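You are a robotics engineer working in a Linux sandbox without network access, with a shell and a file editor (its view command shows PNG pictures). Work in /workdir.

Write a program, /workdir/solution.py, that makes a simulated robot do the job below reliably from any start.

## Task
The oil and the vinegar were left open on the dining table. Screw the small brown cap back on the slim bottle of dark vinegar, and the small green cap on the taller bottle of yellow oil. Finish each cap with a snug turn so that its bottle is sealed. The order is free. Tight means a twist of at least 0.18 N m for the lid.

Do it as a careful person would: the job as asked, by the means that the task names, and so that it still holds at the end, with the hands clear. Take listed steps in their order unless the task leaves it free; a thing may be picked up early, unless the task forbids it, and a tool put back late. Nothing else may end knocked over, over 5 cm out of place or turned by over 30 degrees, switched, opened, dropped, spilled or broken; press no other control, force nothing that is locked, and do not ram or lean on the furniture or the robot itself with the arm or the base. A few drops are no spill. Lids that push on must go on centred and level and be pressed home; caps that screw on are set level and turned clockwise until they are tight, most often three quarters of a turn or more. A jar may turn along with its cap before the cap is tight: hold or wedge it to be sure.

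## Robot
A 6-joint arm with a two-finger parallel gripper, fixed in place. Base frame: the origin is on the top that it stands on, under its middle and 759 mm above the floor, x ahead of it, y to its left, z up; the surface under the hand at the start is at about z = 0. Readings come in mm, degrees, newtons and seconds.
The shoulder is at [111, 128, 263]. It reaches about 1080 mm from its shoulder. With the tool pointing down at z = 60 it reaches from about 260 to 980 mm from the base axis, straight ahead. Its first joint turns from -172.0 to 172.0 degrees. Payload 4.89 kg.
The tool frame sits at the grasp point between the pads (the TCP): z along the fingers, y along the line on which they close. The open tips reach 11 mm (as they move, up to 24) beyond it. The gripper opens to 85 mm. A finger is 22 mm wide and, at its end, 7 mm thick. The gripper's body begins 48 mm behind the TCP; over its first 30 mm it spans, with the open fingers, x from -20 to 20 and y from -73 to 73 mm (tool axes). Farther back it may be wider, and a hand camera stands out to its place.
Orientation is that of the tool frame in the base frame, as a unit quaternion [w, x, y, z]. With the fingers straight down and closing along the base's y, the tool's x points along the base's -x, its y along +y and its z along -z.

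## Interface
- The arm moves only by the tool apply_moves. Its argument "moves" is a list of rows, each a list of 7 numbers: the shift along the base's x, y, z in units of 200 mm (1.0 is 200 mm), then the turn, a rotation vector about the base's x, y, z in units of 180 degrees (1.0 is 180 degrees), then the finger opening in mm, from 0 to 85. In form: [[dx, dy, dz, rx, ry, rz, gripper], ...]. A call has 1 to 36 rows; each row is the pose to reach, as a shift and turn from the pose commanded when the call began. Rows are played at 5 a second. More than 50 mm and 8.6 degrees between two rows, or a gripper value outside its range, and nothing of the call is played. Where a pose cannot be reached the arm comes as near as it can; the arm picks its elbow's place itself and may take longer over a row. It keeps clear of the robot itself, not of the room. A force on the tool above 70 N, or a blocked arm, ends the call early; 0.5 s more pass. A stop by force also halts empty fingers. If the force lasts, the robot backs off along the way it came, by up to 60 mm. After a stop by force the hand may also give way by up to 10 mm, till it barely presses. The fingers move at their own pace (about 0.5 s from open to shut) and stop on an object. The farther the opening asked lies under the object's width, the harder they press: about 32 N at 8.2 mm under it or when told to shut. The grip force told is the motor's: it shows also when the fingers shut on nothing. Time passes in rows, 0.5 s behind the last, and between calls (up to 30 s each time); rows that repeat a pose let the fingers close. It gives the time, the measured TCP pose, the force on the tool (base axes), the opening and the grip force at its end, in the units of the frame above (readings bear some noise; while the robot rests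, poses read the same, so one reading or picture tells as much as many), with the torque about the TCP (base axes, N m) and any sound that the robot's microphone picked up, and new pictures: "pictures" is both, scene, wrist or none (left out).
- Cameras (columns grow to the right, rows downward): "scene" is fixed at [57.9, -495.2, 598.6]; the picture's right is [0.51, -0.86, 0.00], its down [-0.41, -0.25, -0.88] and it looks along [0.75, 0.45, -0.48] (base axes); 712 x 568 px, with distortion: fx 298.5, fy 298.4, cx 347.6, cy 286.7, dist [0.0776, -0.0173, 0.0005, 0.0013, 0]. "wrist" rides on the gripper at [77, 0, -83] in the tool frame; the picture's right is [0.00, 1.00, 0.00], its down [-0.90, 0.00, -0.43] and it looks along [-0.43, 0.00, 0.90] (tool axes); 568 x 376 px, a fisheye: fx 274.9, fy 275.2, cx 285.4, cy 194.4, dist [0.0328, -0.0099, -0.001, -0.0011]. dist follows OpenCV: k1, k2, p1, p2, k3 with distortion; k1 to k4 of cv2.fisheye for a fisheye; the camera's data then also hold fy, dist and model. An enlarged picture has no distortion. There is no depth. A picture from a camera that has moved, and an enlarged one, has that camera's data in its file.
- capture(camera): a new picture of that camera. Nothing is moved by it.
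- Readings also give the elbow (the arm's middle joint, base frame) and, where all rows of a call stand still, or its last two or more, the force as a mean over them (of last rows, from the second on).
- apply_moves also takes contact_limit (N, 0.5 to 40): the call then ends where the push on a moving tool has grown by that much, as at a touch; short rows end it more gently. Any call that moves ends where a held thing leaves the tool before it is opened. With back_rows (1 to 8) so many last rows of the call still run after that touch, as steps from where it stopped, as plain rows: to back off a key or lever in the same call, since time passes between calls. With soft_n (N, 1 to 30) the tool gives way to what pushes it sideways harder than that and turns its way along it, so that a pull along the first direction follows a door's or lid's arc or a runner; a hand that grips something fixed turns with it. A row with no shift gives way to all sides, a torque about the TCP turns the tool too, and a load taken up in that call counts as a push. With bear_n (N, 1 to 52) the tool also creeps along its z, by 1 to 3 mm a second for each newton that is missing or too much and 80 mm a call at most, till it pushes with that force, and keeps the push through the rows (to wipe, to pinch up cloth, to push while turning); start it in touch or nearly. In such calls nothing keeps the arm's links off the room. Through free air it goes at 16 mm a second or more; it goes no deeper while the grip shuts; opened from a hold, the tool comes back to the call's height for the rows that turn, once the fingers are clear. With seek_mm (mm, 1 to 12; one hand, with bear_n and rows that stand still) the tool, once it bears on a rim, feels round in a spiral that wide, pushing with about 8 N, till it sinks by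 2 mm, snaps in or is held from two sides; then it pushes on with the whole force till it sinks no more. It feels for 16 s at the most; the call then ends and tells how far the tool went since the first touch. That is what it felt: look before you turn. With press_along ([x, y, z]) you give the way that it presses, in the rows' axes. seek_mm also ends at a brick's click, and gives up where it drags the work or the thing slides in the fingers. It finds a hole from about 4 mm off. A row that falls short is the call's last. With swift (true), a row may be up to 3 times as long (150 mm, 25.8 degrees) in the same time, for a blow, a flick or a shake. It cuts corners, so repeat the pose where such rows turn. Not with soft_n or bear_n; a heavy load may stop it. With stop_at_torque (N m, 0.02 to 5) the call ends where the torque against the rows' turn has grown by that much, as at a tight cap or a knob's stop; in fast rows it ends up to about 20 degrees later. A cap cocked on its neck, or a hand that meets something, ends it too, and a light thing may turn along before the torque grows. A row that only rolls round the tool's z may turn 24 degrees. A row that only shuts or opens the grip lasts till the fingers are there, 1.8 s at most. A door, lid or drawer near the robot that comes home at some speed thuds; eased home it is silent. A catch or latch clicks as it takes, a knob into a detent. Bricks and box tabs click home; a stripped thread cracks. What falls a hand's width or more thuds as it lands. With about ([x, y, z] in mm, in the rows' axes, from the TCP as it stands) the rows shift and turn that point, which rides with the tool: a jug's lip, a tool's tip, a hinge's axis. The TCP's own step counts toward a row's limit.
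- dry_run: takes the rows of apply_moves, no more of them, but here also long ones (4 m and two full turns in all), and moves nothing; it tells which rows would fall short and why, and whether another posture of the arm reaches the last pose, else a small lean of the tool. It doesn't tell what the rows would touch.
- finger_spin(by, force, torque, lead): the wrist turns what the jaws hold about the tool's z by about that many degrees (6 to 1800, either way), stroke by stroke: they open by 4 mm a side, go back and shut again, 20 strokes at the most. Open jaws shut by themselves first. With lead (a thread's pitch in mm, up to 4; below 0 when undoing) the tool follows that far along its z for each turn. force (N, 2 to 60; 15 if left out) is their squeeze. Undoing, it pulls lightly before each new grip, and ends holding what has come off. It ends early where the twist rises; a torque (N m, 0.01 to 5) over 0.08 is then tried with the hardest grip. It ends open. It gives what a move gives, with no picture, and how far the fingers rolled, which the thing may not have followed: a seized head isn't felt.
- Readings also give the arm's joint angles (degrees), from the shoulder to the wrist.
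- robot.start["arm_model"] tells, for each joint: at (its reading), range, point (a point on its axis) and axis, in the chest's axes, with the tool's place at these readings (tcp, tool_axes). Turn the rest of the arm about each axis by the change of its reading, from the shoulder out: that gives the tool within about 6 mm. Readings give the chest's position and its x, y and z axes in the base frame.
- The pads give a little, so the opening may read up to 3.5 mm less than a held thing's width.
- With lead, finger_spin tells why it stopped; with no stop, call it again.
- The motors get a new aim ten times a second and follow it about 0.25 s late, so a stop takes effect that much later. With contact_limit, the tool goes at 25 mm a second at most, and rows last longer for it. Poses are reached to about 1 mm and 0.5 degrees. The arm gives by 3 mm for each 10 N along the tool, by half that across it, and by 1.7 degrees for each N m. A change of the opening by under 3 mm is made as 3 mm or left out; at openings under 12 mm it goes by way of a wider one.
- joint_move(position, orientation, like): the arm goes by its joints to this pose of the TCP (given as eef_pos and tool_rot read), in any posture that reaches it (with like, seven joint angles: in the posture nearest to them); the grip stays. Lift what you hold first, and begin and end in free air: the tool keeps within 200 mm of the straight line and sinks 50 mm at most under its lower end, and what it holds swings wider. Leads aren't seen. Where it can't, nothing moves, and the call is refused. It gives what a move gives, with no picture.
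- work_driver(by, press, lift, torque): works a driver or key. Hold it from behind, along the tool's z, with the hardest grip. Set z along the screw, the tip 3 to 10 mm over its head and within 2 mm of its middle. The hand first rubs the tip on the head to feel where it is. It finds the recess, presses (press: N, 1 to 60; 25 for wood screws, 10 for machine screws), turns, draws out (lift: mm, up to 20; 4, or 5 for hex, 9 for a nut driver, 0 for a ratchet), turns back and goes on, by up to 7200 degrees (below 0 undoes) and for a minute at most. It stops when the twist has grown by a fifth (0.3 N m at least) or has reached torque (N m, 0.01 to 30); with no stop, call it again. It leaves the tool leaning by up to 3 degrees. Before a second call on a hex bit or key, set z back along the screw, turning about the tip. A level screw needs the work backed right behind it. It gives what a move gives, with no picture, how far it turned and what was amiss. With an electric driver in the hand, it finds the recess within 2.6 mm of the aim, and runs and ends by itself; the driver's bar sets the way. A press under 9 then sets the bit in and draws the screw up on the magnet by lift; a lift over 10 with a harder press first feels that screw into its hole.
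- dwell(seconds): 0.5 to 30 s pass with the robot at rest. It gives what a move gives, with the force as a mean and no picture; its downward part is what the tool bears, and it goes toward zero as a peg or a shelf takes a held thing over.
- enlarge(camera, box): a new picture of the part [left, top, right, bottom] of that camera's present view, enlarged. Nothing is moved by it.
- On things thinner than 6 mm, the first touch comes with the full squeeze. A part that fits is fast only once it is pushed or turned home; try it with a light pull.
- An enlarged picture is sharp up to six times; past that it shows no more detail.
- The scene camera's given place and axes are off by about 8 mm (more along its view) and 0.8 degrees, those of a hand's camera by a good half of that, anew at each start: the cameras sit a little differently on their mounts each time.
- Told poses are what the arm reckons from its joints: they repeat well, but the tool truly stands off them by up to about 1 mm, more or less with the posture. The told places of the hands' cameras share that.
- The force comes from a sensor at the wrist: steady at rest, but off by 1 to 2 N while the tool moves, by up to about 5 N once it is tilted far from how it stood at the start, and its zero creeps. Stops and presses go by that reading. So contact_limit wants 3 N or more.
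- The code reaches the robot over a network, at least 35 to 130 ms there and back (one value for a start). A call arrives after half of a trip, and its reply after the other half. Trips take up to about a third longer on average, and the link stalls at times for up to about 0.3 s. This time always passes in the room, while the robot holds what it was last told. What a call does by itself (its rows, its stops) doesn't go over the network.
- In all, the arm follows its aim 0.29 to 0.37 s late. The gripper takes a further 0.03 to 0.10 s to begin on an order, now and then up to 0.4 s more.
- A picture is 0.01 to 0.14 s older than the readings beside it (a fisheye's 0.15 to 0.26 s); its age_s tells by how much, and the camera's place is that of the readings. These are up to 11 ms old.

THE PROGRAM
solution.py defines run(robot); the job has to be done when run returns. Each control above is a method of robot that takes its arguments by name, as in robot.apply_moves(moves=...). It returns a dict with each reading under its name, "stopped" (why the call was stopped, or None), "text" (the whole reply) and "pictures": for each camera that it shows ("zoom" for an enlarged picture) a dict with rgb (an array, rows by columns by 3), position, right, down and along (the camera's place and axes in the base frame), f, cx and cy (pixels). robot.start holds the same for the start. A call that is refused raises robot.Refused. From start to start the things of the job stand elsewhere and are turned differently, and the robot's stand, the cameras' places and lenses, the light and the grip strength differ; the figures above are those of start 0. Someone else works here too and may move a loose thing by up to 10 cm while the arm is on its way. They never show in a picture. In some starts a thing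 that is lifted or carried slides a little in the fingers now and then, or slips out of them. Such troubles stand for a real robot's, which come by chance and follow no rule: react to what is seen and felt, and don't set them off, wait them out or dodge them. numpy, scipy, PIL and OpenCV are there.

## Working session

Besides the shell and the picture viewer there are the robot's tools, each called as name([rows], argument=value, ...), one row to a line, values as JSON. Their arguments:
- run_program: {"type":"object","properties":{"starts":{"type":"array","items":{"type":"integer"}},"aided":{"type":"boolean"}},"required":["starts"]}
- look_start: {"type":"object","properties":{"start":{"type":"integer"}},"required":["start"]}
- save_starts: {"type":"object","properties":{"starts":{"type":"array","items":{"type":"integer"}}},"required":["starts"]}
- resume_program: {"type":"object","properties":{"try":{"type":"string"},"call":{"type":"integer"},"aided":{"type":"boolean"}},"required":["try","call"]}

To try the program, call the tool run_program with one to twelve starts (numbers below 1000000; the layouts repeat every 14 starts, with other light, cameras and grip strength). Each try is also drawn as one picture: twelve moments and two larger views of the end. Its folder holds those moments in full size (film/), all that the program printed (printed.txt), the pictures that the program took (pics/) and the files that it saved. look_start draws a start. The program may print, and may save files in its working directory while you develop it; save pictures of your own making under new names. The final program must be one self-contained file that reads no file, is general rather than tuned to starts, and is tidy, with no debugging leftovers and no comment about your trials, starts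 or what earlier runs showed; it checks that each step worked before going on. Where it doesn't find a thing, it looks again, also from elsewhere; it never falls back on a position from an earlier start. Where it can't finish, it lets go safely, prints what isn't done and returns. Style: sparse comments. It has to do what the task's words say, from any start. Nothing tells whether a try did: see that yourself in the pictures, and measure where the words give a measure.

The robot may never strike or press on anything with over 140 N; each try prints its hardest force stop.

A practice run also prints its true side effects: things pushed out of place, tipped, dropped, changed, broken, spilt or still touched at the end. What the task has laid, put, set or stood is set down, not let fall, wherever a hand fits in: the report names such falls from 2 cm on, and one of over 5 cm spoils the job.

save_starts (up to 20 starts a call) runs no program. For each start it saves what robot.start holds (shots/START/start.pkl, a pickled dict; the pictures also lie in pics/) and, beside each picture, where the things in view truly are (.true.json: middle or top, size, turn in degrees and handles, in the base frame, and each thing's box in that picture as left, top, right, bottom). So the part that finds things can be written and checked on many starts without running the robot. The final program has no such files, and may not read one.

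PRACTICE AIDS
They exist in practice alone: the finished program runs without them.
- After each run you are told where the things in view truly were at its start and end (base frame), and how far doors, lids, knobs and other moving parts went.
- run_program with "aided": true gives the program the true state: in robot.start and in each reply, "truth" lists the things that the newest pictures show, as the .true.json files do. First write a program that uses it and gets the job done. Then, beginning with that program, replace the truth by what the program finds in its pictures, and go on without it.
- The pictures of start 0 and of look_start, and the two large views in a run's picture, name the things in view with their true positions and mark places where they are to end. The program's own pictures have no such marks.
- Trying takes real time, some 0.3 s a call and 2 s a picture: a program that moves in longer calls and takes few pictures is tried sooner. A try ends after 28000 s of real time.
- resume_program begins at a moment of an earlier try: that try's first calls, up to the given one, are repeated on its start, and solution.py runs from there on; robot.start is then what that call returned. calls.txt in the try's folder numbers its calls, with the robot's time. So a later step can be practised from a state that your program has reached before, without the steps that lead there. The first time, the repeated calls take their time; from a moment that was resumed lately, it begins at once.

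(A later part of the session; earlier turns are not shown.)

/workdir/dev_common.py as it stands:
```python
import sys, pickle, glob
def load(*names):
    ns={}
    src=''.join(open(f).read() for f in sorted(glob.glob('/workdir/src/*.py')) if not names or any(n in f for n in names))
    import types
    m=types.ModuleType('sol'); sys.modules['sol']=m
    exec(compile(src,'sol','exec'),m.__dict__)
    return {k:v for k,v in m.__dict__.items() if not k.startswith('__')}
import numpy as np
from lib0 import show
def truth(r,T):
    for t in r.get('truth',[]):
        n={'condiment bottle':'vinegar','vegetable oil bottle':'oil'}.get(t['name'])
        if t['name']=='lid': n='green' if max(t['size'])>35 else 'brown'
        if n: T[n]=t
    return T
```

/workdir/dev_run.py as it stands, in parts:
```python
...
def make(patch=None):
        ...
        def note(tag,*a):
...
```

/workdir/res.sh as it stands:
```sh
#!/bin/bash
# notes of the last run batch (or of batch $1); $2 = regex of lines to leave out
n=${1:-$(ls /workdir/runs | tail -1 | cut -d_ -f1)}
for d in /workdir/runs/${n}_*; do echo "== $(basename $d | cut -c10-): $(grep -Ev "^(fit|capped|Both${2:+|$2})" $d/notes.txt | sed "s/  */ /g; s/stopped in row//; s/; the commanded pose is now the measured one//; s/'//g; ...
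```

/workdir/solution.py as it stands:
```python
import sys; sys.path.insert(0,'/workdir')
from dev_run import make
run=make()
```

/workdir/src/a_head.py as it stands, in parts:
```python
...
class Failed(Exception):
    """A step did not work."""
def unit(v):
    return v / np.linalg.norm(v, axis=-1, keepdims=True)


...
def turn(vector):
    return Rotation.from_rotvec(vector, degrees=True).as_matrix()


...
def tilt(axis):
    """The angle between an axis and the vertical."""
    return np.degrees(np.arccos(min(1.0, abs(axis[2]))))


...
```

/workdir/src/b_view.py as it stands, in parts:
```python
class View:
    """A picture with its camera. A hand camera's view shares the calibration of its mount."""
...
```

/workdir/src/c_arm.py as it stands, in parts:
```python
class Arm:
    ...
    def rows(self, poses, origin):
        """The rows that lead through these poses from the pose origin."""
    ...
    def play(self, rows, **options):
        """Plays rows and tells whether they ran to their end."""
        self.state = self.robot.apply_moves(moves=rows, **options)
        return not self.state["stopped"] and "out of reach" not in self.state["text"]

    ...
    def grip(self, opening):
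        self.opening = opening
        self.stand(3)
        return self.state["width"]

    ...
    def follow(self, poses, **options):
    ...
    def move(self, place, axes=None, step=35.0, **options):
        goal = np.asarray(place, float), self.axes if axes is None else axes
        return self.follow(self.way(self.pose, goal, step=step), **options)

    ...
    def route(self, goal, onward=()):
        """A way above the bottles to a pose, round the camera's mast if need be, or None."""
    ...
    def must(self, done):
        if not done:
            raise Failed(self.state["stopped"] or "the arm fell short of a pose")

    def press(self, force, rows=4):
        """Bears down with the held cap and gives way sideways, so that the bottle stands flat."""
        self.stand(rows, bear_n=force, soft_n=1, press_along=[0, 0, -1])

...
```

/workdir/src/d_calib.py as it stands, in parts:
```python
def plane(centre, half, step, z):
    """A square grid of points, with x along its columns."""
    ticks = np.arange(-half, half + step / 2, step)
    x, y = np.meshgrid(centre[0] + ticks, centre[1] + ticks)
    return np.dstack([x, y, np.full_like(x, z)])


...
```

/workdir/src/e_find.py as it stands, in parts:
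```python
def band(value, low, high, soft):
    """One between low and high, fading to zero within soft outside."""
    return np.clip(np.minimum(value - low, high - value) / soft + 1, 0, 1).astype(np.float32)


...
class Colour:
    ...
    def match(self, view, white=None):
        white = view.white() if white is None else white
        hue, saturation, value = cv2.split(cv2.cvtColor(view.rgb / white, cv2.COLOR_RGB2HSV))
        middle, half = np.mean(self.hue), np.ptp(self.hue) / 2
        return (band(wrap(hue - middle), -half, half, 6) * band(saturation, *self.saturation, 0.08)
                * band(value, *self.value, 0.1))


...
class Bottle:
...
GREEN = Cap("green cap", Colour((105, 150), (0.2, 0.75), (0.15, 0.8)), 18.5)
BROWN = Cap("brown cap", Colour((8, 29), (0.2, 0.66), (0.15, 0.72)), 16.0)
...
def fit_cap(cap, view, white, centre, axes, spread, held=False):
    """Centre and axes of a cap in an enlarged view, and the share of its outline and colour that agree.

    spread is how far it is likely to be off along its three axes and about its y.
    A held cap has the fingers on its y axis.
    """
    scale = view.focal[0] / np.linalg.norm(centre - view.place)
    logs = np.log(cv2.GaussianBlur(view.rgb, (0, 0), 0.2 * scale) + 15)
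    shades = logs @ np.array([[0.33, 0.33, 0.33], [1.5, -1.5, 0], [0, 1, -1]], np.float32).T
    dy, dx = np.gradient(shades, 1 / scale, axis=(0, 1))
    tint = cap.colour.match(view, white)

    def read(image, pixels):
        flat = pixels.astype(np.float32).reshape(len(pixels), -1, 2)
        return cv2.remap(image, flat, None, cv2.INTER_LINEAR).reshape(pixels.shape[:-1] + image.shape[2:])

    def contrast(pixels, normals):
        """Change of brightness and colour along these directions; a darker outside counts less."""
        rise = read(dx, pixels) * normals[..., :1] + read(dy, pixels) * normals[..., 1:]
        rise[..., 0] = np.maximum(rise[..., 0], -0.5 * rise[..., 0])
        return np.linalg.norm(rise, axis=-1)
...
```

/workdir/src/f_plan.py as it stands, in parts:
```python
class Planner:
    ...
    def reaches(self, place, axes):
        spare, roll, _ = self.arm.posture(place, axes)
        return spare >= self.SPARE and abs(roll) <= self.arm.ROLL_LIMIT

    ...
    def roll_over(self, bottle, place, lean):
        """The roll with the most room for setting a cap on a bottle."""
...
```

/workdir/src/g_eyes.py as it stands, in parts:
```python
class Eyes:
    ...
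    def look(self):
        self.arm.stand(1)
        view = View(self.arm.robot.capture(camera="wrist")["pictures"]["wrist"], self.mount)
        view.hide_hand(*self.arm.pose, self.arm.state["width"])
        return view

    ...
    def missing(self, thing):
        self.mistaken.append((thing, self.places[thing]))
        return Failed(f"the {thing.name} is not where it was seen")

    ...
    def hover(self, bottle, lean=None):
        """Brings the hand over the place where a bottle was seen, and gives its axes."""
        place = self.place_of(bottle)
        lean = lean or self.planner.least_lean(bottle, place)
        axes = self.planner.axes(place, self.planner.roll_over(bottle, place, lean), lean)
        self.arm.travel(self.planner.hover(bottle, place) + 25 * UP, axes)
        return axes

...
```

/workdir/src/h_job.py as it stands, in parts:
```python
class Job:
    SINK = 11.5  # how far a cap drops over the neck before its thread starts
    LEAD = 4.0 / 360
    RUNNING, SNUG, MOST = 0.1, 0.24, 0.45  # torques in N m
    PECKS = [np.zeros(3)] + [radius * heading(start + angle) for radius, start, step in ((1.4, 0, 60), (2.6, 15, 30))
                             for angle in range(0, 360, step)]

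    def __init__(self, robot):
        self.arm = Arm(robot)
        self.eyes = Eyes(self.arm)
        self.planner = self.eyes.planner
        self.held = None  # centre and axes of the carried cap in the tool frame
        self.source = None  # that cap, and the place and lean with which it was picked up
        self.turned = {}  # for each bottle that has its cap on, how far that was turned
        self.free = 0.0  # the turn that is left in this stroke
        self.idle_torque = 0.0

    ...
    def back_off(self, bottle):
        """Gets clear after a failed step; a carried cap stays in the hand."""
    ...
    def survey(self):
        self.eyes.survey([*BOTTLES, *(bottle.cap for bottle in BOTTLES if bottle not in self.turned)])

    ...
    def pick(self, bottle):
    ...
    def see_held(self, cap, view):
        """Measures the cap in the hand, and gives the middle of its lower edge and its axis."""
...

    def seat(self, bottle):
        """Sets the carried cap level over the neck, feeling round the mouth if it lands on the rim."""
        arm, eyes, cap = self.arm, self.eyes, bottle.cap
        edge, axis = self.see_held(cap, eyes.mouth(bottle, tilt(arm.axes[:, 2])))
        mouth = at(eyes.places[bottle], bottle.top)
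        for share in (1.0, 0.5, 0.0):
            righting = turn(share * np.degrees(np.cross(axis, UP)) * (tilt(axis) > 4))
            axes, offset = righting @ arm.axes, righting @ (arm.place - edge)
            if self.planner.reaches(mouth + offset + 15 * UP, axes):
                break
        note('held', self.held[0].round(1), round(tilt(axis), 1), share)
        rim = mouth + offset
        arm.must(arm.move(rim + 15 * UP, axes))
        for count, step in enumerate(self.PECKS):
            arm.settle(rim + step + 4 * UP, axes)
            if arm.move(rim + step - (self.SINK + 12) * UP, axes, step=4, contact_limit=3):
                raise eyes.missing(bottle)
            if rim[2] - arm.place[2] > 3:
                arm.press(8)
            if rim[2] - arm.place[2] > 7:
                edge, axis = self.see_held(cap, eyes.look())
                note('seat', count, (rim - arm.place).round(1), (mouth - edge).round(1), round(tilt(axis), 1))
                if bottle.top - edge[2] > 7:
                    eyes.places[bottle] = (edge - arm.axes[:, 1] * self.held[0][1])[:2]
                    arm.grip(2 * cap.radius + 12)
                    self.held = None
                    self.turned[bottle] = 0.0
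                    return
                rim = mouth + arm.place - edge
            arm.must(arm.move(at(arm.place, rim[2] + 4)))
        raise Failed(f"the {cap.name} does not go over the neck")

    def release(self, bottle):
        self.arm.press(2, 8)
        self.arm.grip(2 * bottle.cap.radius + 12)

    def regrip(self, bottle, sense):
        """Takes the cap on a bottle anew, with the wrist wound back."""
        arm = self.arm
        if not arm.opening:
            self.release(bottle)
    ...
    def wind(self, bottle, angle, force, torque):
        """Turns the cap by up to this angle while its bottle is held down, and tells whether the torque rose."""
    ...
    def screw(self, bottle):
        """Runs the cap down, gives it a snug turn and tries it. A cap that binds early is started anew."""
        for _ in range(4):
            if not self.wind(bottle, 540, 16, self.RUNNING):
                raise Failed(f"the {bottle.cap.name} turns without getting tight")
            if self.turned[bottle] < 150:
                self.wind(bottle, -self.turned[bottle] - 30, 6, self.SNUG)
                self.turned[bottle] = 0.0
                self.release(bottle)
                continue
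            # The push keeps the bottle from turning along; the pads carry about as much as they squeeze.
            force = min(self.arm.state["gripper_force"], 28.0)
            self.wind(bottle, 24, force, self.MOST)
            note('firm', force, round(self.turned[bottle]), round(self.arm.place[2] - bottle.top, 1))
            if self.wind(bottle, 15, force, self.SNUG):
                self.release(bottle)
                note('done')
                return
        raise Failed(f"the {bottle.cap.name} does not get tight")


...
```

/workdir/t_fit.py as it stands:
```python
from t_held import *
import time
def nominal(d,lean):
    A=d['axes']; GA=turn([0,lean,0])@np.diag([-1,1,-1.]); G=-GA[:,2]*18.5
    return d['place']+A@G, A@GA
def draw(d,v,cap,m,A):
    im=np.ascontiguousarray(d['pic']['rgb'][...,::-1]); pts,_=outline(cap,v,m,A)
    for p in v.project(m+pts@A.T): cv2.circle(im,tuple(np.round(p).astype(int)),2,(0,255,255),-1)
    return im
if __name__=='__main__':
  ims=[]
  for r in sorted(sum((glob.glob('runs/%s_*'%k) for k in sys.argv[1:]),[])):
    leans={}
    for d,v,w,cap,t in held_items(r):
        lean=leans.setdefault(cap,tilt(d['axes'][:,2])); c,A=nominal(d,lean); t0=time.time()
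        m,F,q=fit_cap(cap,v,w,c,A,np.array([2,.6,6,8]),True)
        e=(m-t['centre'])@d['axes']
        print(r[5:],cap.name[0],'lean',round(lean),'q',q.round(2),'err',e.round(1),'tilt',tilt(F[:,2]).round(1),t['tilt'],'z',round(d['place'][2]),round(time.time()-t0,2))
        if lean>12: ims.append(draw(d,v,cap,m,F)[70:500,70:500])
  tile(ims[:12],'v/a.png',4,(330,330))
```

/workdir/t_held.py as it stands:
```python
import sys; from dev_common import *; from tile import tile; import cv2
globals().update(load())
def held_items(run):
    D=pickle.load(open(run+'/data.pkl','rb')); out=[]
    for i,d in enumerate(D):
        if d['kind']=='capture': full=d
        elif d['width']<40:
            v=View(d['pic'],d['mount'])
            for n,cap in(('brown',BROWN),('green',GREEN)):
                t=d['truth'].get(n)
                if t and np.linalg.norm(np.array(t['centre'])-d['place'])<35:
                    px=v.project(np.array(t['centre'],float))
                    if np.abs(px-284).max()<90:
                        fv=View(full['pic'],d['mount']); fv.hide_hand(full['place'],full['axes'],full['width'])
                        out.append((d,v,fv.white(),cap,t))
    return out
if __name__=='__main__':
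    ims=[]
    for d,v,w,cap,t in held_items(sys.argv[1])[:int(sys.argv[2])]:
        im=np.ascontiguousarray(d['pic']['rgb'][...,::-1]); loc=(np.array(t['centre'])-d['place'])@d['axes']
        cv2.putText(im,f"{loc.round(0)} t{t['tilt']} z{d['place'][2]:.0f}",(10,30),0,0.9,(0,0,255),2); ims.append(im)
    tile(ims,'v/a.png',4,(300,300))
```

run_program(starts=[39,42,43,44,45,46,47,48], aided=true)

```text
start 39: the program ran to its end; ended at 213 s after 145 calls; force stops 0; side effects: none; picture: runs/023_start39/film.png
truly, at the start (base frame, mm): condiment bottle middle [109.0, 885.0, 117.0], turned -122.0 degrees; vegetable oil bottle middle [60.0, 780.0, 137.0], turned 171.0 degrees
truly, at the end (base frame, mm): condiment bottle middle [110.0, 886.0, 117.0], turned -128.0 degrees; vegetable oil bottle middle [60.0, 779.0, 137.0], turned 170.0 degrees
truly, parts that move: monday evening lid turns from 0 (shut) to 85 (open) degrees: -0 at the start, -0 to -0 on the way, -0 at the end; tuesday evening lid turns from 0 (shut) to 85 (open) degrees: -0 at the start, -0 to -0 on the way, -0 at the end; wednesday evening lid turns from 0 (shut) to 85 (open) degrees: -0 at the start, -0 to -0 on the way, -0 at the end; thursday evening lid turns from 0 (shut) to 85 (open) degrees: -0 at the start, -0 to -0 on the way, -0 at the end; friday evening lid turns from 0 (shut) to 85 (open) degrees: -0 at the start, -0 to -0 on the way, -0 at the end; saturday evening lid turns from 0 (shut) to 85 (open) degrees: -0 at the start, -0 to -0 on the way, -0 at the end; monday morning lid turns from 0 (shut) to 85 (open) degrees: -0 at the start, -0 to -0 on the way, -0 at the end; tuesday morning lid turns from 0 (shut) to 85 (open) degrees: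 -0 at the start, -0 to -0 on the way, -0 at the end
Both bottles are sealed.

start 42: the program ran to its end; ended at 564 s after 430 calls; force stops 0; side effects: none; picture: runs/023_start42/film.png
truly, at the start (base frame, mm): condiment bottle middle [520.0, -518.0, 117.0], turned -106.0 degrees; vegetable oil bottle middle [662.0, -642.0, 137.0], turned 160.0 degrees
truly, at the end (base frame, mm): condiment bottle middle [520.0, -519.0, 117.0], turned -114.0 degrees; vegetable oil bottle middle [662.0, -642.0, 137.0], turned 156.0 degrees
truly, parts that move: thursday evening lid turns from 0 (shut) to 85 (open) degrees: -0 at the start, -0 to -0 on the way, -0 at the end; friday evening lid turns from 0 (shut) to 85 (open) degrees: -0 at the start, -0 to -0 on the way, -0 at the end; wednesday evening lid turns from 0 (shut) to 85 (open) degrees: -0 at the start, -0 to -0 on the way, -0 at the end; saturday evening lid turns from 0 (shut) to 85 (open) degrees: -0 at the start, -0 to -0 on the way, -0 at the end; tuesday evening lid turns from 0 (shut) to 85 (open) degrees: -0 at the start, -0 to -0 on the way, -0 at the end; sunday evening lid turns from 0 (shut) to 85 (open) degrees: -0 at the start, -0 to -0 on the way, -0 at the end; monday evening lid turns from 0 (shut) to 85 (open) degrees: -0 at the start, -0 to -0 on the way, -0 at the end; friday morning lid turns from 0 (shut) to 85 (open) degrees: -0 at the start, -0 to -0 on the way, -0 at the end
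Trouble: the brown cap does not go over the neck.
Trouble: the brown cap does not go over the neck.
Both bottles are sealed.

start 43: the program ran to its end; ended at 189 s after 138 calls; force stops 0; side effects: none; picture: runs/023_start43/film.png
truly, at the start (base frame, mm): condiment bottle middle [337.0, 744.0, 117.0], turned 153.0 degrees; vegetable oil bottle middle [-19.0, 764.0, 137.0], turned 128.0 degrees
truly, at the end (base frame, mm): condiment bottle middle [338.0, 744.0, 117.0], turned 149.0 degrees; vegetable oil bottle middle [-19.0, 765.0, 137.0], turned 128.0 degrees
truly, parts that move: sunday evening lid turns from 0 (shut) to 85 (open) degrees: -0 at the start, -0 to -0 on the way, -0 at the end; saturday evening lid turns from 0 (shut) to 85 (open) degrees: -0 at the start, -0 to -0 on the way, -0 at the end; friday evening lid turns from 0 (shut) to 85 (open) degrees: -0 at the start, -0 to -0 on the way, -0 at the end; sunday morning lid turns from 0 (shut) to 85 (open) degrees: -0 at the start, -0 to -0 on the way, -0 at the end; thursday evening lid turns from 0 (shut) to 85 (open) degrees: -0 at the start, -0 to -0 on the way, -0 at the end; wednesday evening lid turns from 0 (shut) to 85 (open) degrees: -0 at the start, -0 to -0 on the way, -0 at the end; tuesday evening lid turns from 0 (shut) to 85 (open) degrees: -0 at the start, -0 to -0 on the way, -0 at the end; saturday morning lid turns from 0 (shut) to 85 (open) degrees: -0 at the start, -0 to -0 on the way, -0 at the end
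Both bottles are sealed.

start 44: the program ran to its end; ended at 194 s after 142 calls; force stops 0; side effects: none; picture: runs/023_start44/film.png
truly, at the start (base frame, mm): condiment bottle middle [640.0, -96.0, 117.0], turned 118.0 degrees; vegetable oil bottle middle [854.0, -62.0, 137.0], turned 90.0 degrees; persimmon middle [389.0, 78.0, 31.0], turned -180.0 degrees; pomegranate middle [350.0, 10.0, 44.0], turned -160.0 degrees
truly, at the end (base frame, mm): condiment bottle middle [640.0, -96.0, 117.0], turned 116.0 degrees; vegetable oil bottle middle [853.0, -63.0, 137.0], turned 85.0 degrees
truly, parts that move: sunday evening lid turns from 0 (shut) to 85 (open) degrees: -0 at the start, -0 to -0 on the way, -0 at the end; saturday evening lid turns from 0 (shut) to 85 (open) degrees: -0 at the start, -0 to -0 on the way, -0 at the end; friday evening lid turns from 0 (shut) to 85 (open) degrees: -0 at the start, -0 to -0 on the way, -0 at the end; sunday morning lid turns from 0 (shut) to 85 (open) degrees: -0 at the start, -0 to -0 on the way, -0 at the end; thursday evening lid turns from 0 (shut) to 85 (open) degrees: -0 at the start, -0 to -0 on the way, -0 at the end; saturday morning lid turns from 0 (shut) to 85 (open) degrees: -0 at the start, -0 to -0 on the way, -0 at the end; wednesday evening lid turns from 0 (shut) to 85 (open) degrees: -0 at the start, -0 to -0 on the way, -0 at the end; friday morning lid turns from 0 (shut) to 85 (open) degrees: -0 at the start, -0 to -0 on the way, -0 at the end
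Both bottles are sealed.

start 45: the program ran to its end; ended at 181 s after 129 calls; force stops 0; side effects: none; picture: runs/023_start45/film.png
truly, at the start (base frame, mm): condiment bottle middle [550.0, -334.0, 117.0], turned 93.0 degrees; vegetable oil bottle middle [890.0, -150.0, 137.0], turned 63.0 degrees
truly, at the end (base frame, mm): condiment bottle middle [551.0, -335.0, 117.0], turned 87.0 degrees; vegetable oil bottle middle [888.0, -150.0, 137.0], turned 57.0 degrees
truly, parts that move: sunday evening lid turns from 0 (shut) to 85 (open) degrees: -0 at the start, -0 to -0 on the way, -0 at the end; saturday evening lid turns from 0 (shut) to 85 (open) degrees: -0 at the start, -0 to -0 on the way, -0 at the end; friday evening lid turns from 0 (shut) to 85 (open) degrees: -0 at the start, -0 to -0 on the way, -0 at the end; sunday morning lid turns from 0 (shut) to 85 (open) degrees: -0 at the start, -0 to -0 on the way, -0 at the end; thursday evening lid turns from 0 (shut) to 85 (open) degrees: -0 at the start, -0 to -0 on the way, -0 at the end; monday evening lid turns from 0 (shut) to 85 (open) degrees: -0 at the start, -0 to -0 on the way, -0 at the end; tuesday evening lid turns from 0 (shut) to 85 (open) degrees: -0 at the start, -0 to -0 on the way, -0 at the end; wednesday evening lid turns from 0 (shut) to 85 (open) degrees: -0 at the start, -0 to -0 on the way, -0 at the end
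Both bottles are sealed.

start 46: the program ran to its end; ended at 221 s after 157 calls; force stops 0; side effects: none; picture: runs/023_start46/film.png
truly, at the start (base frame, mm): condiment bottle middle [587.0, -205.0, 117.0], turned 7.0 degrees; vegetable oil bottle middle [821.0, -450.0, 137.0], turned 174.0 degrees; pomegranate middle [537.0, 184.0, 44.0], turned 155.0 degrees; persimmon middle [517.0, 109.0, 30.0], turned -176.0 degrees; feijoa middle [593.0, 129.0, 21.0], turned 45.0 degrees; persimmon middle [613.0, 204.0, 31.0], turned 135.0 degrees; fruit platter middle [537.0, 184.0, 12.0], turned 135.0 degrees; feijoa middle [462.0, 164.0, 21.0], turned -75.0 degrees; persimmon middle [481.0, 241.0, 29.0], turned -53.0 degrees; feijoa middle [558.0, 259.0, 21.0], turned 165.0 degrees
truly, at the end (base frame, mm): condiment bottle middle [588.0, -205.0, 117.0], turned 0.0 degrees; vegetable oil bottle middle [821.0, -453.0, 137.0], turned 167.0 degrees
truly, parts that move: sunday evening lid turns from 0 (shut) to 85 (open) degrees: -0 at the start, -0 to -0 on the way, -0 at the end; saturday evening lid turns from 0 (shut) to 85 (open) degrees: -0 at the start, -0 to -0 on the way, -0 at the end; friday evening lid turns from 0 (shut) to 85 (open) degrees: -0 at the start, -0 to -0 on the way, -0 at the end; thursday evening lid turns from 0 (shut) to 85 (open) degrees: -0 at the start, -0 to -0 on the way, -0 at the end; wednesday evening lid turns from 0 (shut) to 85 (open) degrees: -0 at the start, -0 to -0 on the way, -0 at the end; sunday morning lid turns from 0 (shut) to 85 (open) degrees: -0 at the start, -0 to -0 on the way, -0 at the end; saturday morning lid turns from 0 (shut) to 85 (open) degrees: -0 at the start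, -0 to -0 on the way, -0 at the end; tuesday evening lid turns from 0 (shut) to 85 (open) degrees: -0 at the start, -0 to -0 on the way, -0 at the end
Both bottles are sealed.

start 47: the program ran to its end; ended at 407 s after 302 calls; force stops 0; side effects: none; picture: runs/023_start47/film.png
truly, at the start (base frame, mm): condiment bottle middle [309.0, -551.0, 117.0], turned 96.0 degrees; vegetable oil bottle middle [268.0, -861.0, 137.0], turned -79.0 degrees
truly, at the end (base frame, mm): condiment bottle middle [306.0, -553.0, 117.0], turned 28.0 degrees; vegetable oil bottle middle [269.0, -861.0, 137.0], turned -77.0 degrees
truly, parts that move: sunday evening lid turns from 0 (shut) to 85 (open) degrees: -0 at the start, -0 to -0 on the way, -0 at the end; saturday evening lid turns from 0 (shut) to 85 (open) degrees: -0 at the start, -0 to -0 on the way, -0 at the end; friday evening lid turns from 0 (shut) to 85 (open) degrees: -0 at the start, -0 to -0 on the way, -0 at the end; thursday evening lid turns from 0 (shut) to 85 (open) degrees: -0 at the start, -0 to -0 on the way, -0 at the end; sunday morning lid turns from 0 (shut) to 85 (open) degrees: -0 at the start, -0 to -0 on the way, -0 at the end; wednesday evening lid turns from 0 (shut) to 85 (open) degrees: -0 at the start, -0 to -0 on the way, -0 at the end; saturday morning lid turns from 0 (shut) to 85 (open) degrees: -0 at the start, -0 to -0 on the way, -0 at the end; friday morning lid turns from 0 (shut) to 85 (open) degrees: -0 at the start, -0 to -0 on the way, -0 at the end
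Trouble: the brown cap does not go over the neck.
Both bottles are sealed.

start 48: the program ran to its end; ended at 246 s after 162 calls; force stops 0; side effects: none; picture: runs/023_start48/film.png
truly, at the start (base frame, mm): condiment bottle middle [236.0, 790.0, 117.0], turned 171.0 degrees; vegetable oil bottle middle [76.0, 878.0, 137.0], turned 65.0 degrees
truly, at the end (base frame, mm): condiment bottle middle [236.0, 789.0, 117.0], turned 169.0 degrees; vegetable oil bottle middle [75.0, 880.0, 137.0], turned 64.0 degrees
truly, parts that move: saturday evening lid turns from 0 (shut) to 85 (open) degrees: -0 at the start, -0 to -0 on the way, -0 at the end; friday evening lid turns from 0 (shut) to 85 (open) degrees: -0 at the start, -0 to -0 on the way, -0 at the end; sunday evening lid turns from 0 (shut) to 85 (open) degrees: -0 at the start, -0 to -0 on the way, -0 at the end; thursday evening lid turns from 0 (shut) to 85 (open) degrees: -0 at the start, -0 to -0 on the way, -0 at the end; wednesday evening lid turns from 0 (shut) to 85 (open) degrees: -0 at the start, -0 to -0 on the way, -0 at the end; saturday morning lid turns from 0 (shut) to 85 (open) degrees: -0 at the start, -0 to -0 on the way, -0 at the end; friday morning lid turns from 0 (shut) to 85 (open) degrees: -0 at the start, -0 to -0 on the way, -0 at the end; sunday morning lid turns from 0 (shut) to 85 (open) degrees: -0 at the start, -0 to -0 on the way, -0 at the end
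Both bottles are sealed.
```

```bash
cd /workdir; bash res.sh 023 "grip|rose 0.1|done" 1100
```

```text
== 39: held [ 1.5 0.2 19.2] 0.6 1 true [ 1.2 0.1 18.6] t0|seat 0 [-0.9 0.6 12.5] [-0.5 0.7 12. ] 1.2 brown z231 t0|firm 19.1 274 10.7 true 263 b-8|rose 0.24 277 true 264 b-6|held [ 2.2 0.5 19. ] 0.7 1 true [ 1.4 -0. 19. ] t0|seat 0 [ 0.2 0. 12.2] [-0.2 -0.2 12. ] 0.3 green z271 t0|firm 19 276 10.8 true 270 b-2|rose 0.24 277 true 270 b-2|END {vinegar: (117, 0), oil: (137, 0), brown: (228, 0), green: (268, 0)}|
== 42: held [-0.8 0.4 21.9] 5.1 1 true [ 0.9 0. 18.5] t0|Trouble: the brown cap does not go over the neck.|held [-0.2 0.5 22. ] 6.7 1 true [ 1.3 -0.3 18.8] t0|Trouble: the brown cap does not go over the neck.|held [ 0.6 0.8 20.4] 0.8 1 true [ 1.2 0.2 18.2] t0|seat 0 [ 0.3 0.3 13.2] [ 0.5 -1.1 12.1] 0.7 brown z231 t0|firm 26.6 282 11.2 true 270 b-8|rose 0.24 284 true 270 b-9|held [ 2.6 1.1 19.3] 0.4 1 true [ 2.2 0.2 18.6] t0|seat 0 [-0.3 0.1 12.6] [-0.8 0.8 13.1] 1.8 green z271 t0|rose 0.45 276 true 270 b-6|firm 26.7 276 11 true 270 b-6|rose 0.24 276 true 269 b-5|END {vinegar: (117, 0), oil: (137, 0), brown: (228, 0), green: (268, 0)}|
== 43: held [ 7.1 1.2 18.9] 0.4 1 true [ 6.9 1.2 18. ] t0|seat 0 [-0.4 -0.4 12.5] [-0. 0.9 11.6] 0.8 brown z231 t0|firm 28 270 10.8 true 270 b-2|rose 0.24 272 true 270 b-4|held [ 1. 0.7 20.2] 0.4 1 true [ 1.2 0.7 19.4] t0|seat 2 [-0.3 -1.4 12.9] [-0.1 -2. 12.6] 1 green z271 t0|rose 0.45 269 true 270 b1|firm 28 269 11.8 true 270 b1|rose 0.24 270 true 270 b0|END {vinegar: (117, 0), oil: (137, 0), brown: (228, 0), green: (268, 0)}|
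== 44: held [-0.1 0.5 21.3] 0.9 1 true [ 1.5 -0.7 19.1] t0|seat 1 [-1.3 0.1 13.5] [-1.2 -0.2 13.2] 0.9 brown z231 t0|firm 28 272 10.6 true 270 b-2|rose 0.24 272 true 270 b-2|held [ 0.6 0.7 20.7] 0.4 1 true [ 1.9 -0.4 19.3] t0|seat 1 [-1.5 0.6 13.3] [-1.7 0.5 13.3] 0.5 green z271 t0|firm 28 271 11.8 true 269 b-3|rose 0.24 277 true 270 b-5|END {vinegar: (117, 0), oil: (137, 0), brown: (228, 0), green: (268, 0)}|
== 45: held [ 4.9 0.8 29. ] 4 1 true [ 6.3 -1. 27.2] t4|seat 0 [-0.5 1. 13. ] [ 0.2 0. 11.5] 4.7 brown z231 t0|firm 28 276 12.1 true 270 b-6|rose 0.24 278 true 271 b-6|held [ 1.2 1.1 20.2] 0.5 1 true [ 2.8 -0.4 19.3] t0|seat 0 [ 0. 0.8 12.5] [-0.1 1. 13. ] 0.4 green z271 t0|firm 28 272 11.5 true 269 b-3|rose 0.24 278 true 270 b-6|END {vinegar: (117, 0), oil: (137, 0), green: (268, 0), brown: (228, 0)}|
== 46: held [ 1.4 0.7 19.4] 1 1 true [ 1.4 0.2 18. ] t0|seat 0 [-0.1 -0.1 12.5] [ 1.3 -0.7 11.3] 0.9 brown z231 t0|firm 25.2 279 9.6 true 269 b-7|rose 0.24 280 true 270 b-7|held [ 3.5 0.8 19. ] 4.6 1 true [ 3.4 -0.2 18.4] t0|seat 4 [ 1.4 -0.1 12.1] [ 0.2 1.1 12.9] 4.2 green z271 t0|firm 25.5 295 10.4 true 286 b-9|rose 0.24 297 true 286 b-7|END {vinegar: (117, 0), oil: (137, 0), brown: (228, 0), green: (268, 0)}|
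== 47: held [ 0.6 0.6 20.5] 0.9 1 true [ 1. -0.2 17.9] t0|Trouble: the brown cap does not go over the neck.|held [-0.1 0.5 21.5] 0.4 1 true [ 0.7 0.5 18.9] t0|seat 0 [-0.1 -0. 16.3] [ 0.7 -2.1 11.8] 1.9 brown z231 t0|firm 21.3 293 11.5 true 270 b-20|firm 21.5 343 10 true 271 b-65|rose 0.24 347 true 271 b-68|held [ 5.3 0.5 19.2] 3.7 1 true [ 5.4 0.3 18. ] t0|seat 0 [-0.1 -0. 12.9] [-0.3 1.7 13.6] 2.8 green z271 t0|firm 21.6 271 11.8 true 271 b1|rose 0.24 273 true 271 b2|END {vinegar: (117, 0), oil: (137, 0), brown: (228, 0), green: (268, 0)}|
== 48: held [-0.1 0.1 19.4] 1.6 1 true [ 0.9 0. 18.4] t0|seat 0 [-0.3 0.2 12.7] [ 0.3 1.4 11.6] 2 brown z231 t0|firm 28 271 11.7 true 270 b-1|rose 0.24 273 true 270 b-2|held [ 1.6 0.1 19.8] 0.6 1 true [ 2.9 0.2 18.4] t1|seat 2 [-0.7 -0.7 12.8] [-0.8 -0.8 12.6] 0.5 green z271 t0|rose 0.45 269 true 269 b2|firm 28 269 11.1 true 269 b2|rose 0.24 272 true 270 b-1|END {vinegar: (117, 0), oil: (137, 0), brown: (228, 0), green: (268, 0)}|
```

```bash
cd /workdir; grep -il "crack" runs/02*/log.txt; grep -A200 -m1 "^held" runs/023_start47/log.txt | grep -B200 -m1 "^Trouble" | grep -v "^2 " | sed -E 's/ tl=[0-9.]+//; s/ F=.*w=[0-9.]+//; s/stopped in row.*//' | cut -c1-140 | head -32; python t_fit.py 022 023 | awk '{print $1,$2,$4,$6,$8,$9,$10,$11,$12,$13,$14,$15,$16,$17}' | cut -c10- | grep -E "^(42|47|44)"
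```

```text
held [ 0.6  0.6 20.5] 0.9 1.0 true [ 1.  -0.2 17.9] t0
8c     t=51.3 p=308.1,-550.2,260.1 yaw=100.9 cond [309.0, -551.0, 117.0] y96.0 t0 | lid [308.0, -551.0, 242.0] y106.0 t0 
8c     t=54.9 p=310.1,-550.4,260.5 yaw=101.0 cond [309.0, -551.0, 117.0] y96.0 t0 | lid [310.0, -551.0, 242.0] y106.0 t0 
9c     t=60.8 p=309.4,-549,260.3 yaw=100.9 cond [309.0, -551.0, 117.0] y96.0 t0 | lid [310.0, -549.0, 242.0] y106.0 t0 
8c     t=64.3 p=308,-549.5,260.6 yaw=100.9 cond [309.0, -551.0, 117.0] y96.0 t0 | lid [308.0, -550.0, 242.0] y106.0 t0 
8c     t=68.9 p=307.2,-550.4,260.4 yaw=100.9 cond [309.0, -551.0, 117.0] y96.0 t0 | lid [307.0, -551.0, 242.0] y106.0 t0 
8c     t=73.5 p=307.2,-551.9,260.2 yaw=100.9 cond [309.0, -551.0, 117.0] y96.0 t0 | lid [308.0, -552.0, 242.0] y106.0 t0 
8c     t=78.1 p=309.1,-551.4,259.9 yaw=100.9 cond [309.0, -551.0, 117.0] y96.0 t0 | lid [310.0, -552.0, 242.0] y106.0 t0 
8c     t=82.7 p=311.2,-550,260.4 yaw=100.9 cond [309.0, -551.0, 117.0] y96.0 t0 | lid [312.0, -550.0, 242.0] y106.0 t0 
8c     t=87.2 p=310.2,-549.7,260.5 yaw=101.0 cond [309.0, -551.0, 117.0] y96.0 t0 | lid [311.0, -550.0, 242.0] y106.0 t0 
8c     t=92.9 p=309.4,-547.7,260.4 yaw=100.9 cond [309.0, -551.0, 117.0] y96.0 t0 | lid [310.0, -548.0, 242.0] y106.0 t0 
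8c     t=96.4 p=307.4,-547.4,260.2 yaw=100.5 cond [309.0, -551.0, 117.0] y96.0 t0 | lid [308.0, -548.0, 242.0] y106.0 t0 
8c     t=99.9 p=306.5,-549.1,259.3 yaw=101.1 cond [309.0, -551.0, 117.0] y96.0 t0 | lid [307.0, -549.0, 242.0] y104.0 t1 
4bsp   t=101.4 p=306.7,-548.9,259.2 yaw=101.2 cond [309.0, -551.0, 117.0] y96.0 t0 | lid [307.0, -549.0, 242.0] y104.0 t1 
8c     t=104.9 p=306,-550.2,259.5 yaw=100.7 cond [309.0, -551.0, 117.0] y96.0 t0 | lid [306.0, -550.0, 242.0] y104.0 t1 
8c     t=108.5 p=306,-551.2,259.4 yaw=101.2 cond [309.0, -551.0, 117.0] y96.0 t0 | lid [306.0, -551.0, 242.0] y104.0 t0 
4bsp   t=110.0 p=306,-551.1,259.4 yaw=101.2 cond [309.0, -551.0, 117.0] y96.0 t0 | lid [306.0, -551.0, 242.0] y104.0 t0 
8c     t=113.5 p=307.2,-552.2,259.3 yaw=101.2 cond [309.0, -551.0, 117.0] y96.0 t0 | lid [307.0, -552.0, 242.0] y104.0 t0 
4bsp   t=115.0 p=307.2,-552.2,259.3 yaw=101.2 cond [309.0, -551.0, 117.0] y96.0 t0 | lid [307.0, -552.0, 242.0] y104.0 t0 
8c     t=120.9 p=307.4,-552.9,259.3 yaw=101.2 cond [309.0, -551.0, 117.0] y96.0 t0 | lid [308.0, -553.0, 242.0] y104.0 t0 
4bsp   t=122.4 p=307.4,-552.8,259.2 yaw=101.0 cond [309.0, -551.0, 117.0] y96.0 t0 | lid [308.0, -553.0, 242.0] y104.0 t1 
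8c     t=128.3 p=309.8,-552.5,259.4 yaw=100.6 cond [309.0, -551.0, 117.0] y96.0 t0 | lid [310.0, -553.0, 242.0] y103.0 t0 
4bsp   t=129.8 p=309.9,-552.6,259.3 yaw=101.0 cond [309.0, -551.0, 117.0] y96.0 t0 | lid [310.0, -553.0, 242.0] y104.0 t1 
8c     t=135.5 p=310.7,-551.9,259.5 yaw=100.6 cond [309.0, -551.0, 117.0] y96.0 t0 | lid [311.0, -552.0, 242.0] y103.0 t1 
8c     t=139.1 p=310.6,-550.9,259.3 yaw=101.1 cond [309.0, -551.0, 117.0] y96.0 t0 | lid [311.0, -551.0, 242.0] y104.0 t0 
4bsp   t=140.6 p=310.6,-550.8,259.3 yaw=101.1 cond [309.0, -551.0, 117.0] y96.0 t0 | lid [311.0, -551.0, 242.0] y104.0 t0 
Trouble: the brown cap does not go over the neck.
42 b 5 0.9 [-0.9 0.8 1.6] tilt 2.1 0 z 310 0.1 
42 b 5 0.91 [-0.8 1.3 1.6] tilt 1.0 0 z 311 0.1 
42 b 5 0.91 [-0.5 0.6 2.3] tilt 0.9 0 z 310 0.1 
42 b 5 0.93 [0.4 0.5 1.2] tilt 0.9 0 z 249 0.11 
42 g 10 1.0 [0.4 0.9 0.7] tilt 0.3 0 z 351 0.1 
42 g 10 0.93 [-0.3 0.5 2.2] tilt 1.8 0 z 289 0.1 
44 b 5 1.0 [-1.6 1.3 2.2] tilt 0.7 0 z 311 0.11 
44 b 5 0.86 [-0.4 0.7 1.7] tilt 2.3 0 z 250 0.11 
44 g 5 0.98 [-1.2 1.1 1.4] tilt 0.1 0 z 350 0.1 
44 g 5 1.0 [-1.6 0.9 2.6] tilt 0.4 0 z 289 0.1 
47 b 5 0.98 [-0.4 0.8 2.5] tilt 1.3 0 z 311 0.1 
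47 b 5 1.0 [-0.7 -0.1 2.5] tilt 0.9 0 z 311 0.1 
47 b 5 0.97 [ 1.6 -0.2 0.5] tilt 1.1 0 z 247 0.1
47 g 17 0.91 [-0. 0.2 1.2] tilt 3.7 0 z 351 0.09 
47 g 17 0.79 [0.2 0.5 2.5] tilt 2.2 0 z 289 0.1 
```

```bash
cd /workdir && python - <<'EOF'
p='src/e_find.py'; s=open(p).read()
old=s[s.index('    logs = np.log(cv2.GaussianBlur(view.rgb'):s.index('    tint = cap.colour.match(view, white)\n\n    def read')]
new='''    mix = np.array([[0.33, 1.5, 0], [0.33, -1.5, 1], [0.33, 0, -1]], np.float32)
    shades = cv2.GaussianBlur(view.rgb, (0, 0), 0.2 * scale) @ mix
    level = cv2.GaussianBlur(shades[..., 0], (0, 0), 2 * scale)[..., None] + 15
    dy, dx = (slope / level for slope in np.gradient(shades, 1 / scale, axis=(0, 1)))
'''
s=s.replace(old,new)
open(p,'w').write(s)
EOF
cat > t_fit2.py <<'EOF'
from t_fit import *
import os
if not os.path.exists('held.pkl') or len(sys.argv)>1:
    S=[]
    for r in sorted(glob.glob('runs/019_*')+glob.glob('runs/02[0-9]_*')):
        leans={}
        for d,v,w,cap,t in held_items(r):
            lean=leans.setdefault(cap,tilt(d['axes'][:,2])); S.append((r[5:],d,w,cap.name,t,lean))
    pickle.dump(S,open('held.pkl','wb'))
E={}
for r,d,w,name,t,lean in pickle.load(open('held.pkl','rb')):
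    cap=BROWN if name[0]=='b' else GREEN; v=View(d['pic'],d['mount']); c,A=nominal(d,lean)
    m,F,q=fit_cap(cap,v,w,c,A,np.array([2,.6,6,8]),True); e=(m-t['centre'])@d['axes']; dt=tilt(F[:,2])-t['tilt']
    seated=d['place'][2]<295 and (cap is GREEN or d['place'][2]<265)
    E.setdefault((name[0],seated),[]).append([*e,dt,q])
    if abs(dt)>3 or q<0.75 or np.abs(e-[-.5,.8,1]).max()>1.8: print(r,name[0],round(lean),seated,e.round(1),round(dt,1),round(q,2))
for k,v in E.items(): print(k,len(v),np.mean(v,0).round(2),np.std(v,0).round(2))
EOF
python t_fit2.py
```

```text
021_start32 g 14 True [0.8 0.9 0.5] -3.4 0.88
021_start33 g 18 True [1.6 1.6 1.2] 4.5 0.79
022_start29 b 25 True [ 1.1  0.5 -1. ] 3.4 0.89
022_start37 g 15 True [-0.7  1.3  2. ] 4.8 0.96
023_start45 b 5 True [-0.7  1.4  1.1] 3.5 0.95
023_start46 g 13 True [0.4 0.7 1.6] 5.3 0.9
023_start47 g 17 True [0.3 0.5 2.4] 4.4 0.9
('b', np.False_) 26 [-0.07  0.69  0.66  0.67  0.98] [0.51 0.53 0.6  0.7  0.03]
('g', np.False_) 26 [-0.04  0.81  0.37  0.59  0.97] [0.69 0.45 0.4  0.75 0.04]
('b', np.True_) 18 [-0.17  0.44  1.09  0.88  0.96] [0.57 0.51 0.7  1.   0.02]
('g', True) 17 [0.01 0.72 1.29 1.4  0.94] [0.63 0.58 0.53 2.15 0.05]
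```

```bash
cd /workdir && python - <<'EOF'
p='src/h_job.py'; s=open(p).read()
old=s[s.index('    PECKS = '):s.index('\n    def __init__')]
s=s.replace(old,'')
s=s.replace("RUNNING, SNUG, MOST = 0.1, 0.24, 0.45","RUNNING, SNUG, MOST = 0.1, 0.21, 0.42")
old=s[s.index('    def seat('):s.index('    def release(')]
new='''    def seat(self, bottle):
        """Sets the carried cap over the neck, and lets go once a picture shows that it has sunk."""
        arm, eyes, (cap, _, lean) = self.arm, self.eyes, self.source
        for touches in (10, 20, 30):
            edge, axis = self.see_held(cap, eyes.mouth(bottle, lean))
            if self.feel_for_mouth(bottle, *self.level(bottle, edge, axis), touches):
                edge, axis = self.see_held(cap, eyes.look())
                note('seat', round(bottle.top - edge[2], 1), round(tilt(axis), 1))
                if bottle.top - edge[2] > 7:
                    eyes.places[bottle] = (edge - arm.axes[:, 1] * self.held[0][1])[:2]
                    arm.grip(2 * cap.radius + 12)
                    self.held = None
                    self.turned[bottle] = 0.0
                    return
            arm.must(arm.move(arm.place + 25 * UP))
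        raise Failed(f"the {cap.name} does not go over the neck")

    def level(self, bottle, edge, axis):
        """The pose of the hand in which the carried cap lies level on the rim of a bottle."""
        arm, mouth = self.arm, at(self.eyes.places[bottle], bottle.top)
        for left in (0.0, 3.0, 6.0):
            share = 0.0 if tilt(axis) <= max(left, 4.0) else 1 - left / tilt(axis)
            righting = turn(share * tilt(axis) * unit(np.cross(axis, UP) + 1e-9))
            place, axes = mouth + righting @ (arm.place - edge), righting @ arm.axes
            if self.planner.reaches(place + 15 * UP, axes) and tilt(axes[:, 2]) < 40:
                note('held', self.held[0].round(1), round(tilt(axis), 1), round(share, 1))
                return place, axes
        raise Failed(f"the {bottle.cap.name} lies askew in the hand")

    def feel_for_mouth(self, bottle, place, axes, touches):
        """Lowers the cap lightly, each time where the mouth is likeliest, and tells whether it sank."""
        arm = self.arm
        offsets = plane((0, 0), 5, 0.2, 0)
        odds = (1 + (offsets ** 2).sum(-1) / 3) ** -2.5
        arm.must(arm.move(place + 15 * UP, axes))
        for count in range(touches):
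            aim = place + offsets.reshape(-1, 3)[np.argmax(cv2.GaussianBlur(odds, (0, 0), 2))]
            arm.must(arm.move(aim + 4 * UP, axes))
            if arm.move(aim - (self.SINK + 12) * UP, axes, step=4, contact_limit=3):
                raise self.eyes.missing(bottle)
            if place[2] - arm.place[2] > 3:
                arm.press(8)
            if place[2] - arm.place[2] > 7:
                note('pecks', count, (arm.place - place).round(1))
                return True
            missed = np.linalg.norm(offsets - at(arm.place - place, 0), axis=-1)
            odds *= 1 - 0.85 * band(missed, 0, 0.5, 0.6)
            arm.must(arm.move(at(arm.place, place[2] + 4), axes))
        return False

'''
s=s.replace(old,new)
s=s.replace('''            # The push keeps the bottle from turning along; the pads carry about as much as they squeeze.
''','''            # The push holds the bottle. The pads carry about as much as they squeeze, and weak ones slip more.
''')
s=s.replace('''            self.wind(bottle, 24, force, self.MOST)
''','''            tight = self.wind(bottle, 82 - 2 * force, force, self.MOST)
''')
s=s.replace("            if self.wind(bottle, 15, force, self.SNUG):","            if tight or self.wind(bottle, 15, force, self.SNUG):")
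open(p,'w').write(s)
EOF
cat > exp_drop.py <<'EOF'
# provoked drops: how do caps land?
import sys; sys.path.insert(0,'/workdir')
from dev_run import *
def patch(job,T):
    import sol
    rng=np.random.default_rng(int(abs(job.arm.place[0])*10)); arm,eyes,pl=job.arm,job.eyes,job.planner
    job.survey()
    for k in range(6):
        b=sol.BOTTLES[k%2]; n=b.cap.name.split()[0]
        try: job.pick(b)
        except sol.Failed as e: sol.print('pick failed',n,e,T[n]['centre'],T[n]['tilt']); job.back_off(b); job.survey(); continue
        place=eyes.places[b]; lean=job.source[2]; axes=pl.axes(place,pl.roll_over(b,place,lean),lean)
        poses=arm.route((pl.hover(b,place)+25*sol.UP,axes))
        if k<2:
            i=rng.integers(len(poses)//2,len(poses)); rows=arm.rows(poses+poses[-1:],arm.pose)
            for r in rows[max(0,i-1):]: r[-1]=60.
            arm.play(rows[:36]); kind='way%d/%d'%(i,len(poses))
        else:
            arm.follow(poses)
            if k>3: arm.move(pl.hover(b,place),axes)
            kind='hover' if k>3 else 'high'
        arm.grip(60); job.held=None; arm.robot.dwell(seconds=2); T[n]=dict(T[n],tilt='?'); job.survey()
        t=T[n]; c=np.array(t['centre'])
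        sol.print(n,kind,t['centre'],'tilt',t['tilt'],'gaps',[int(np.linalg.norm(c[:2]-T[q]['centre'][:2])) for q in('vinegar','oil')],'found',b.cap in eyes.places and np.linalg.norm(eyes.places[b.cap]-c[:2]).round())
        if t['tilt']=='?' or t['tilt']>20 or c[2]>12: break
run=make(patch)
EOF
cp exp_drop.py solution.py
```

```text
(no output)
```

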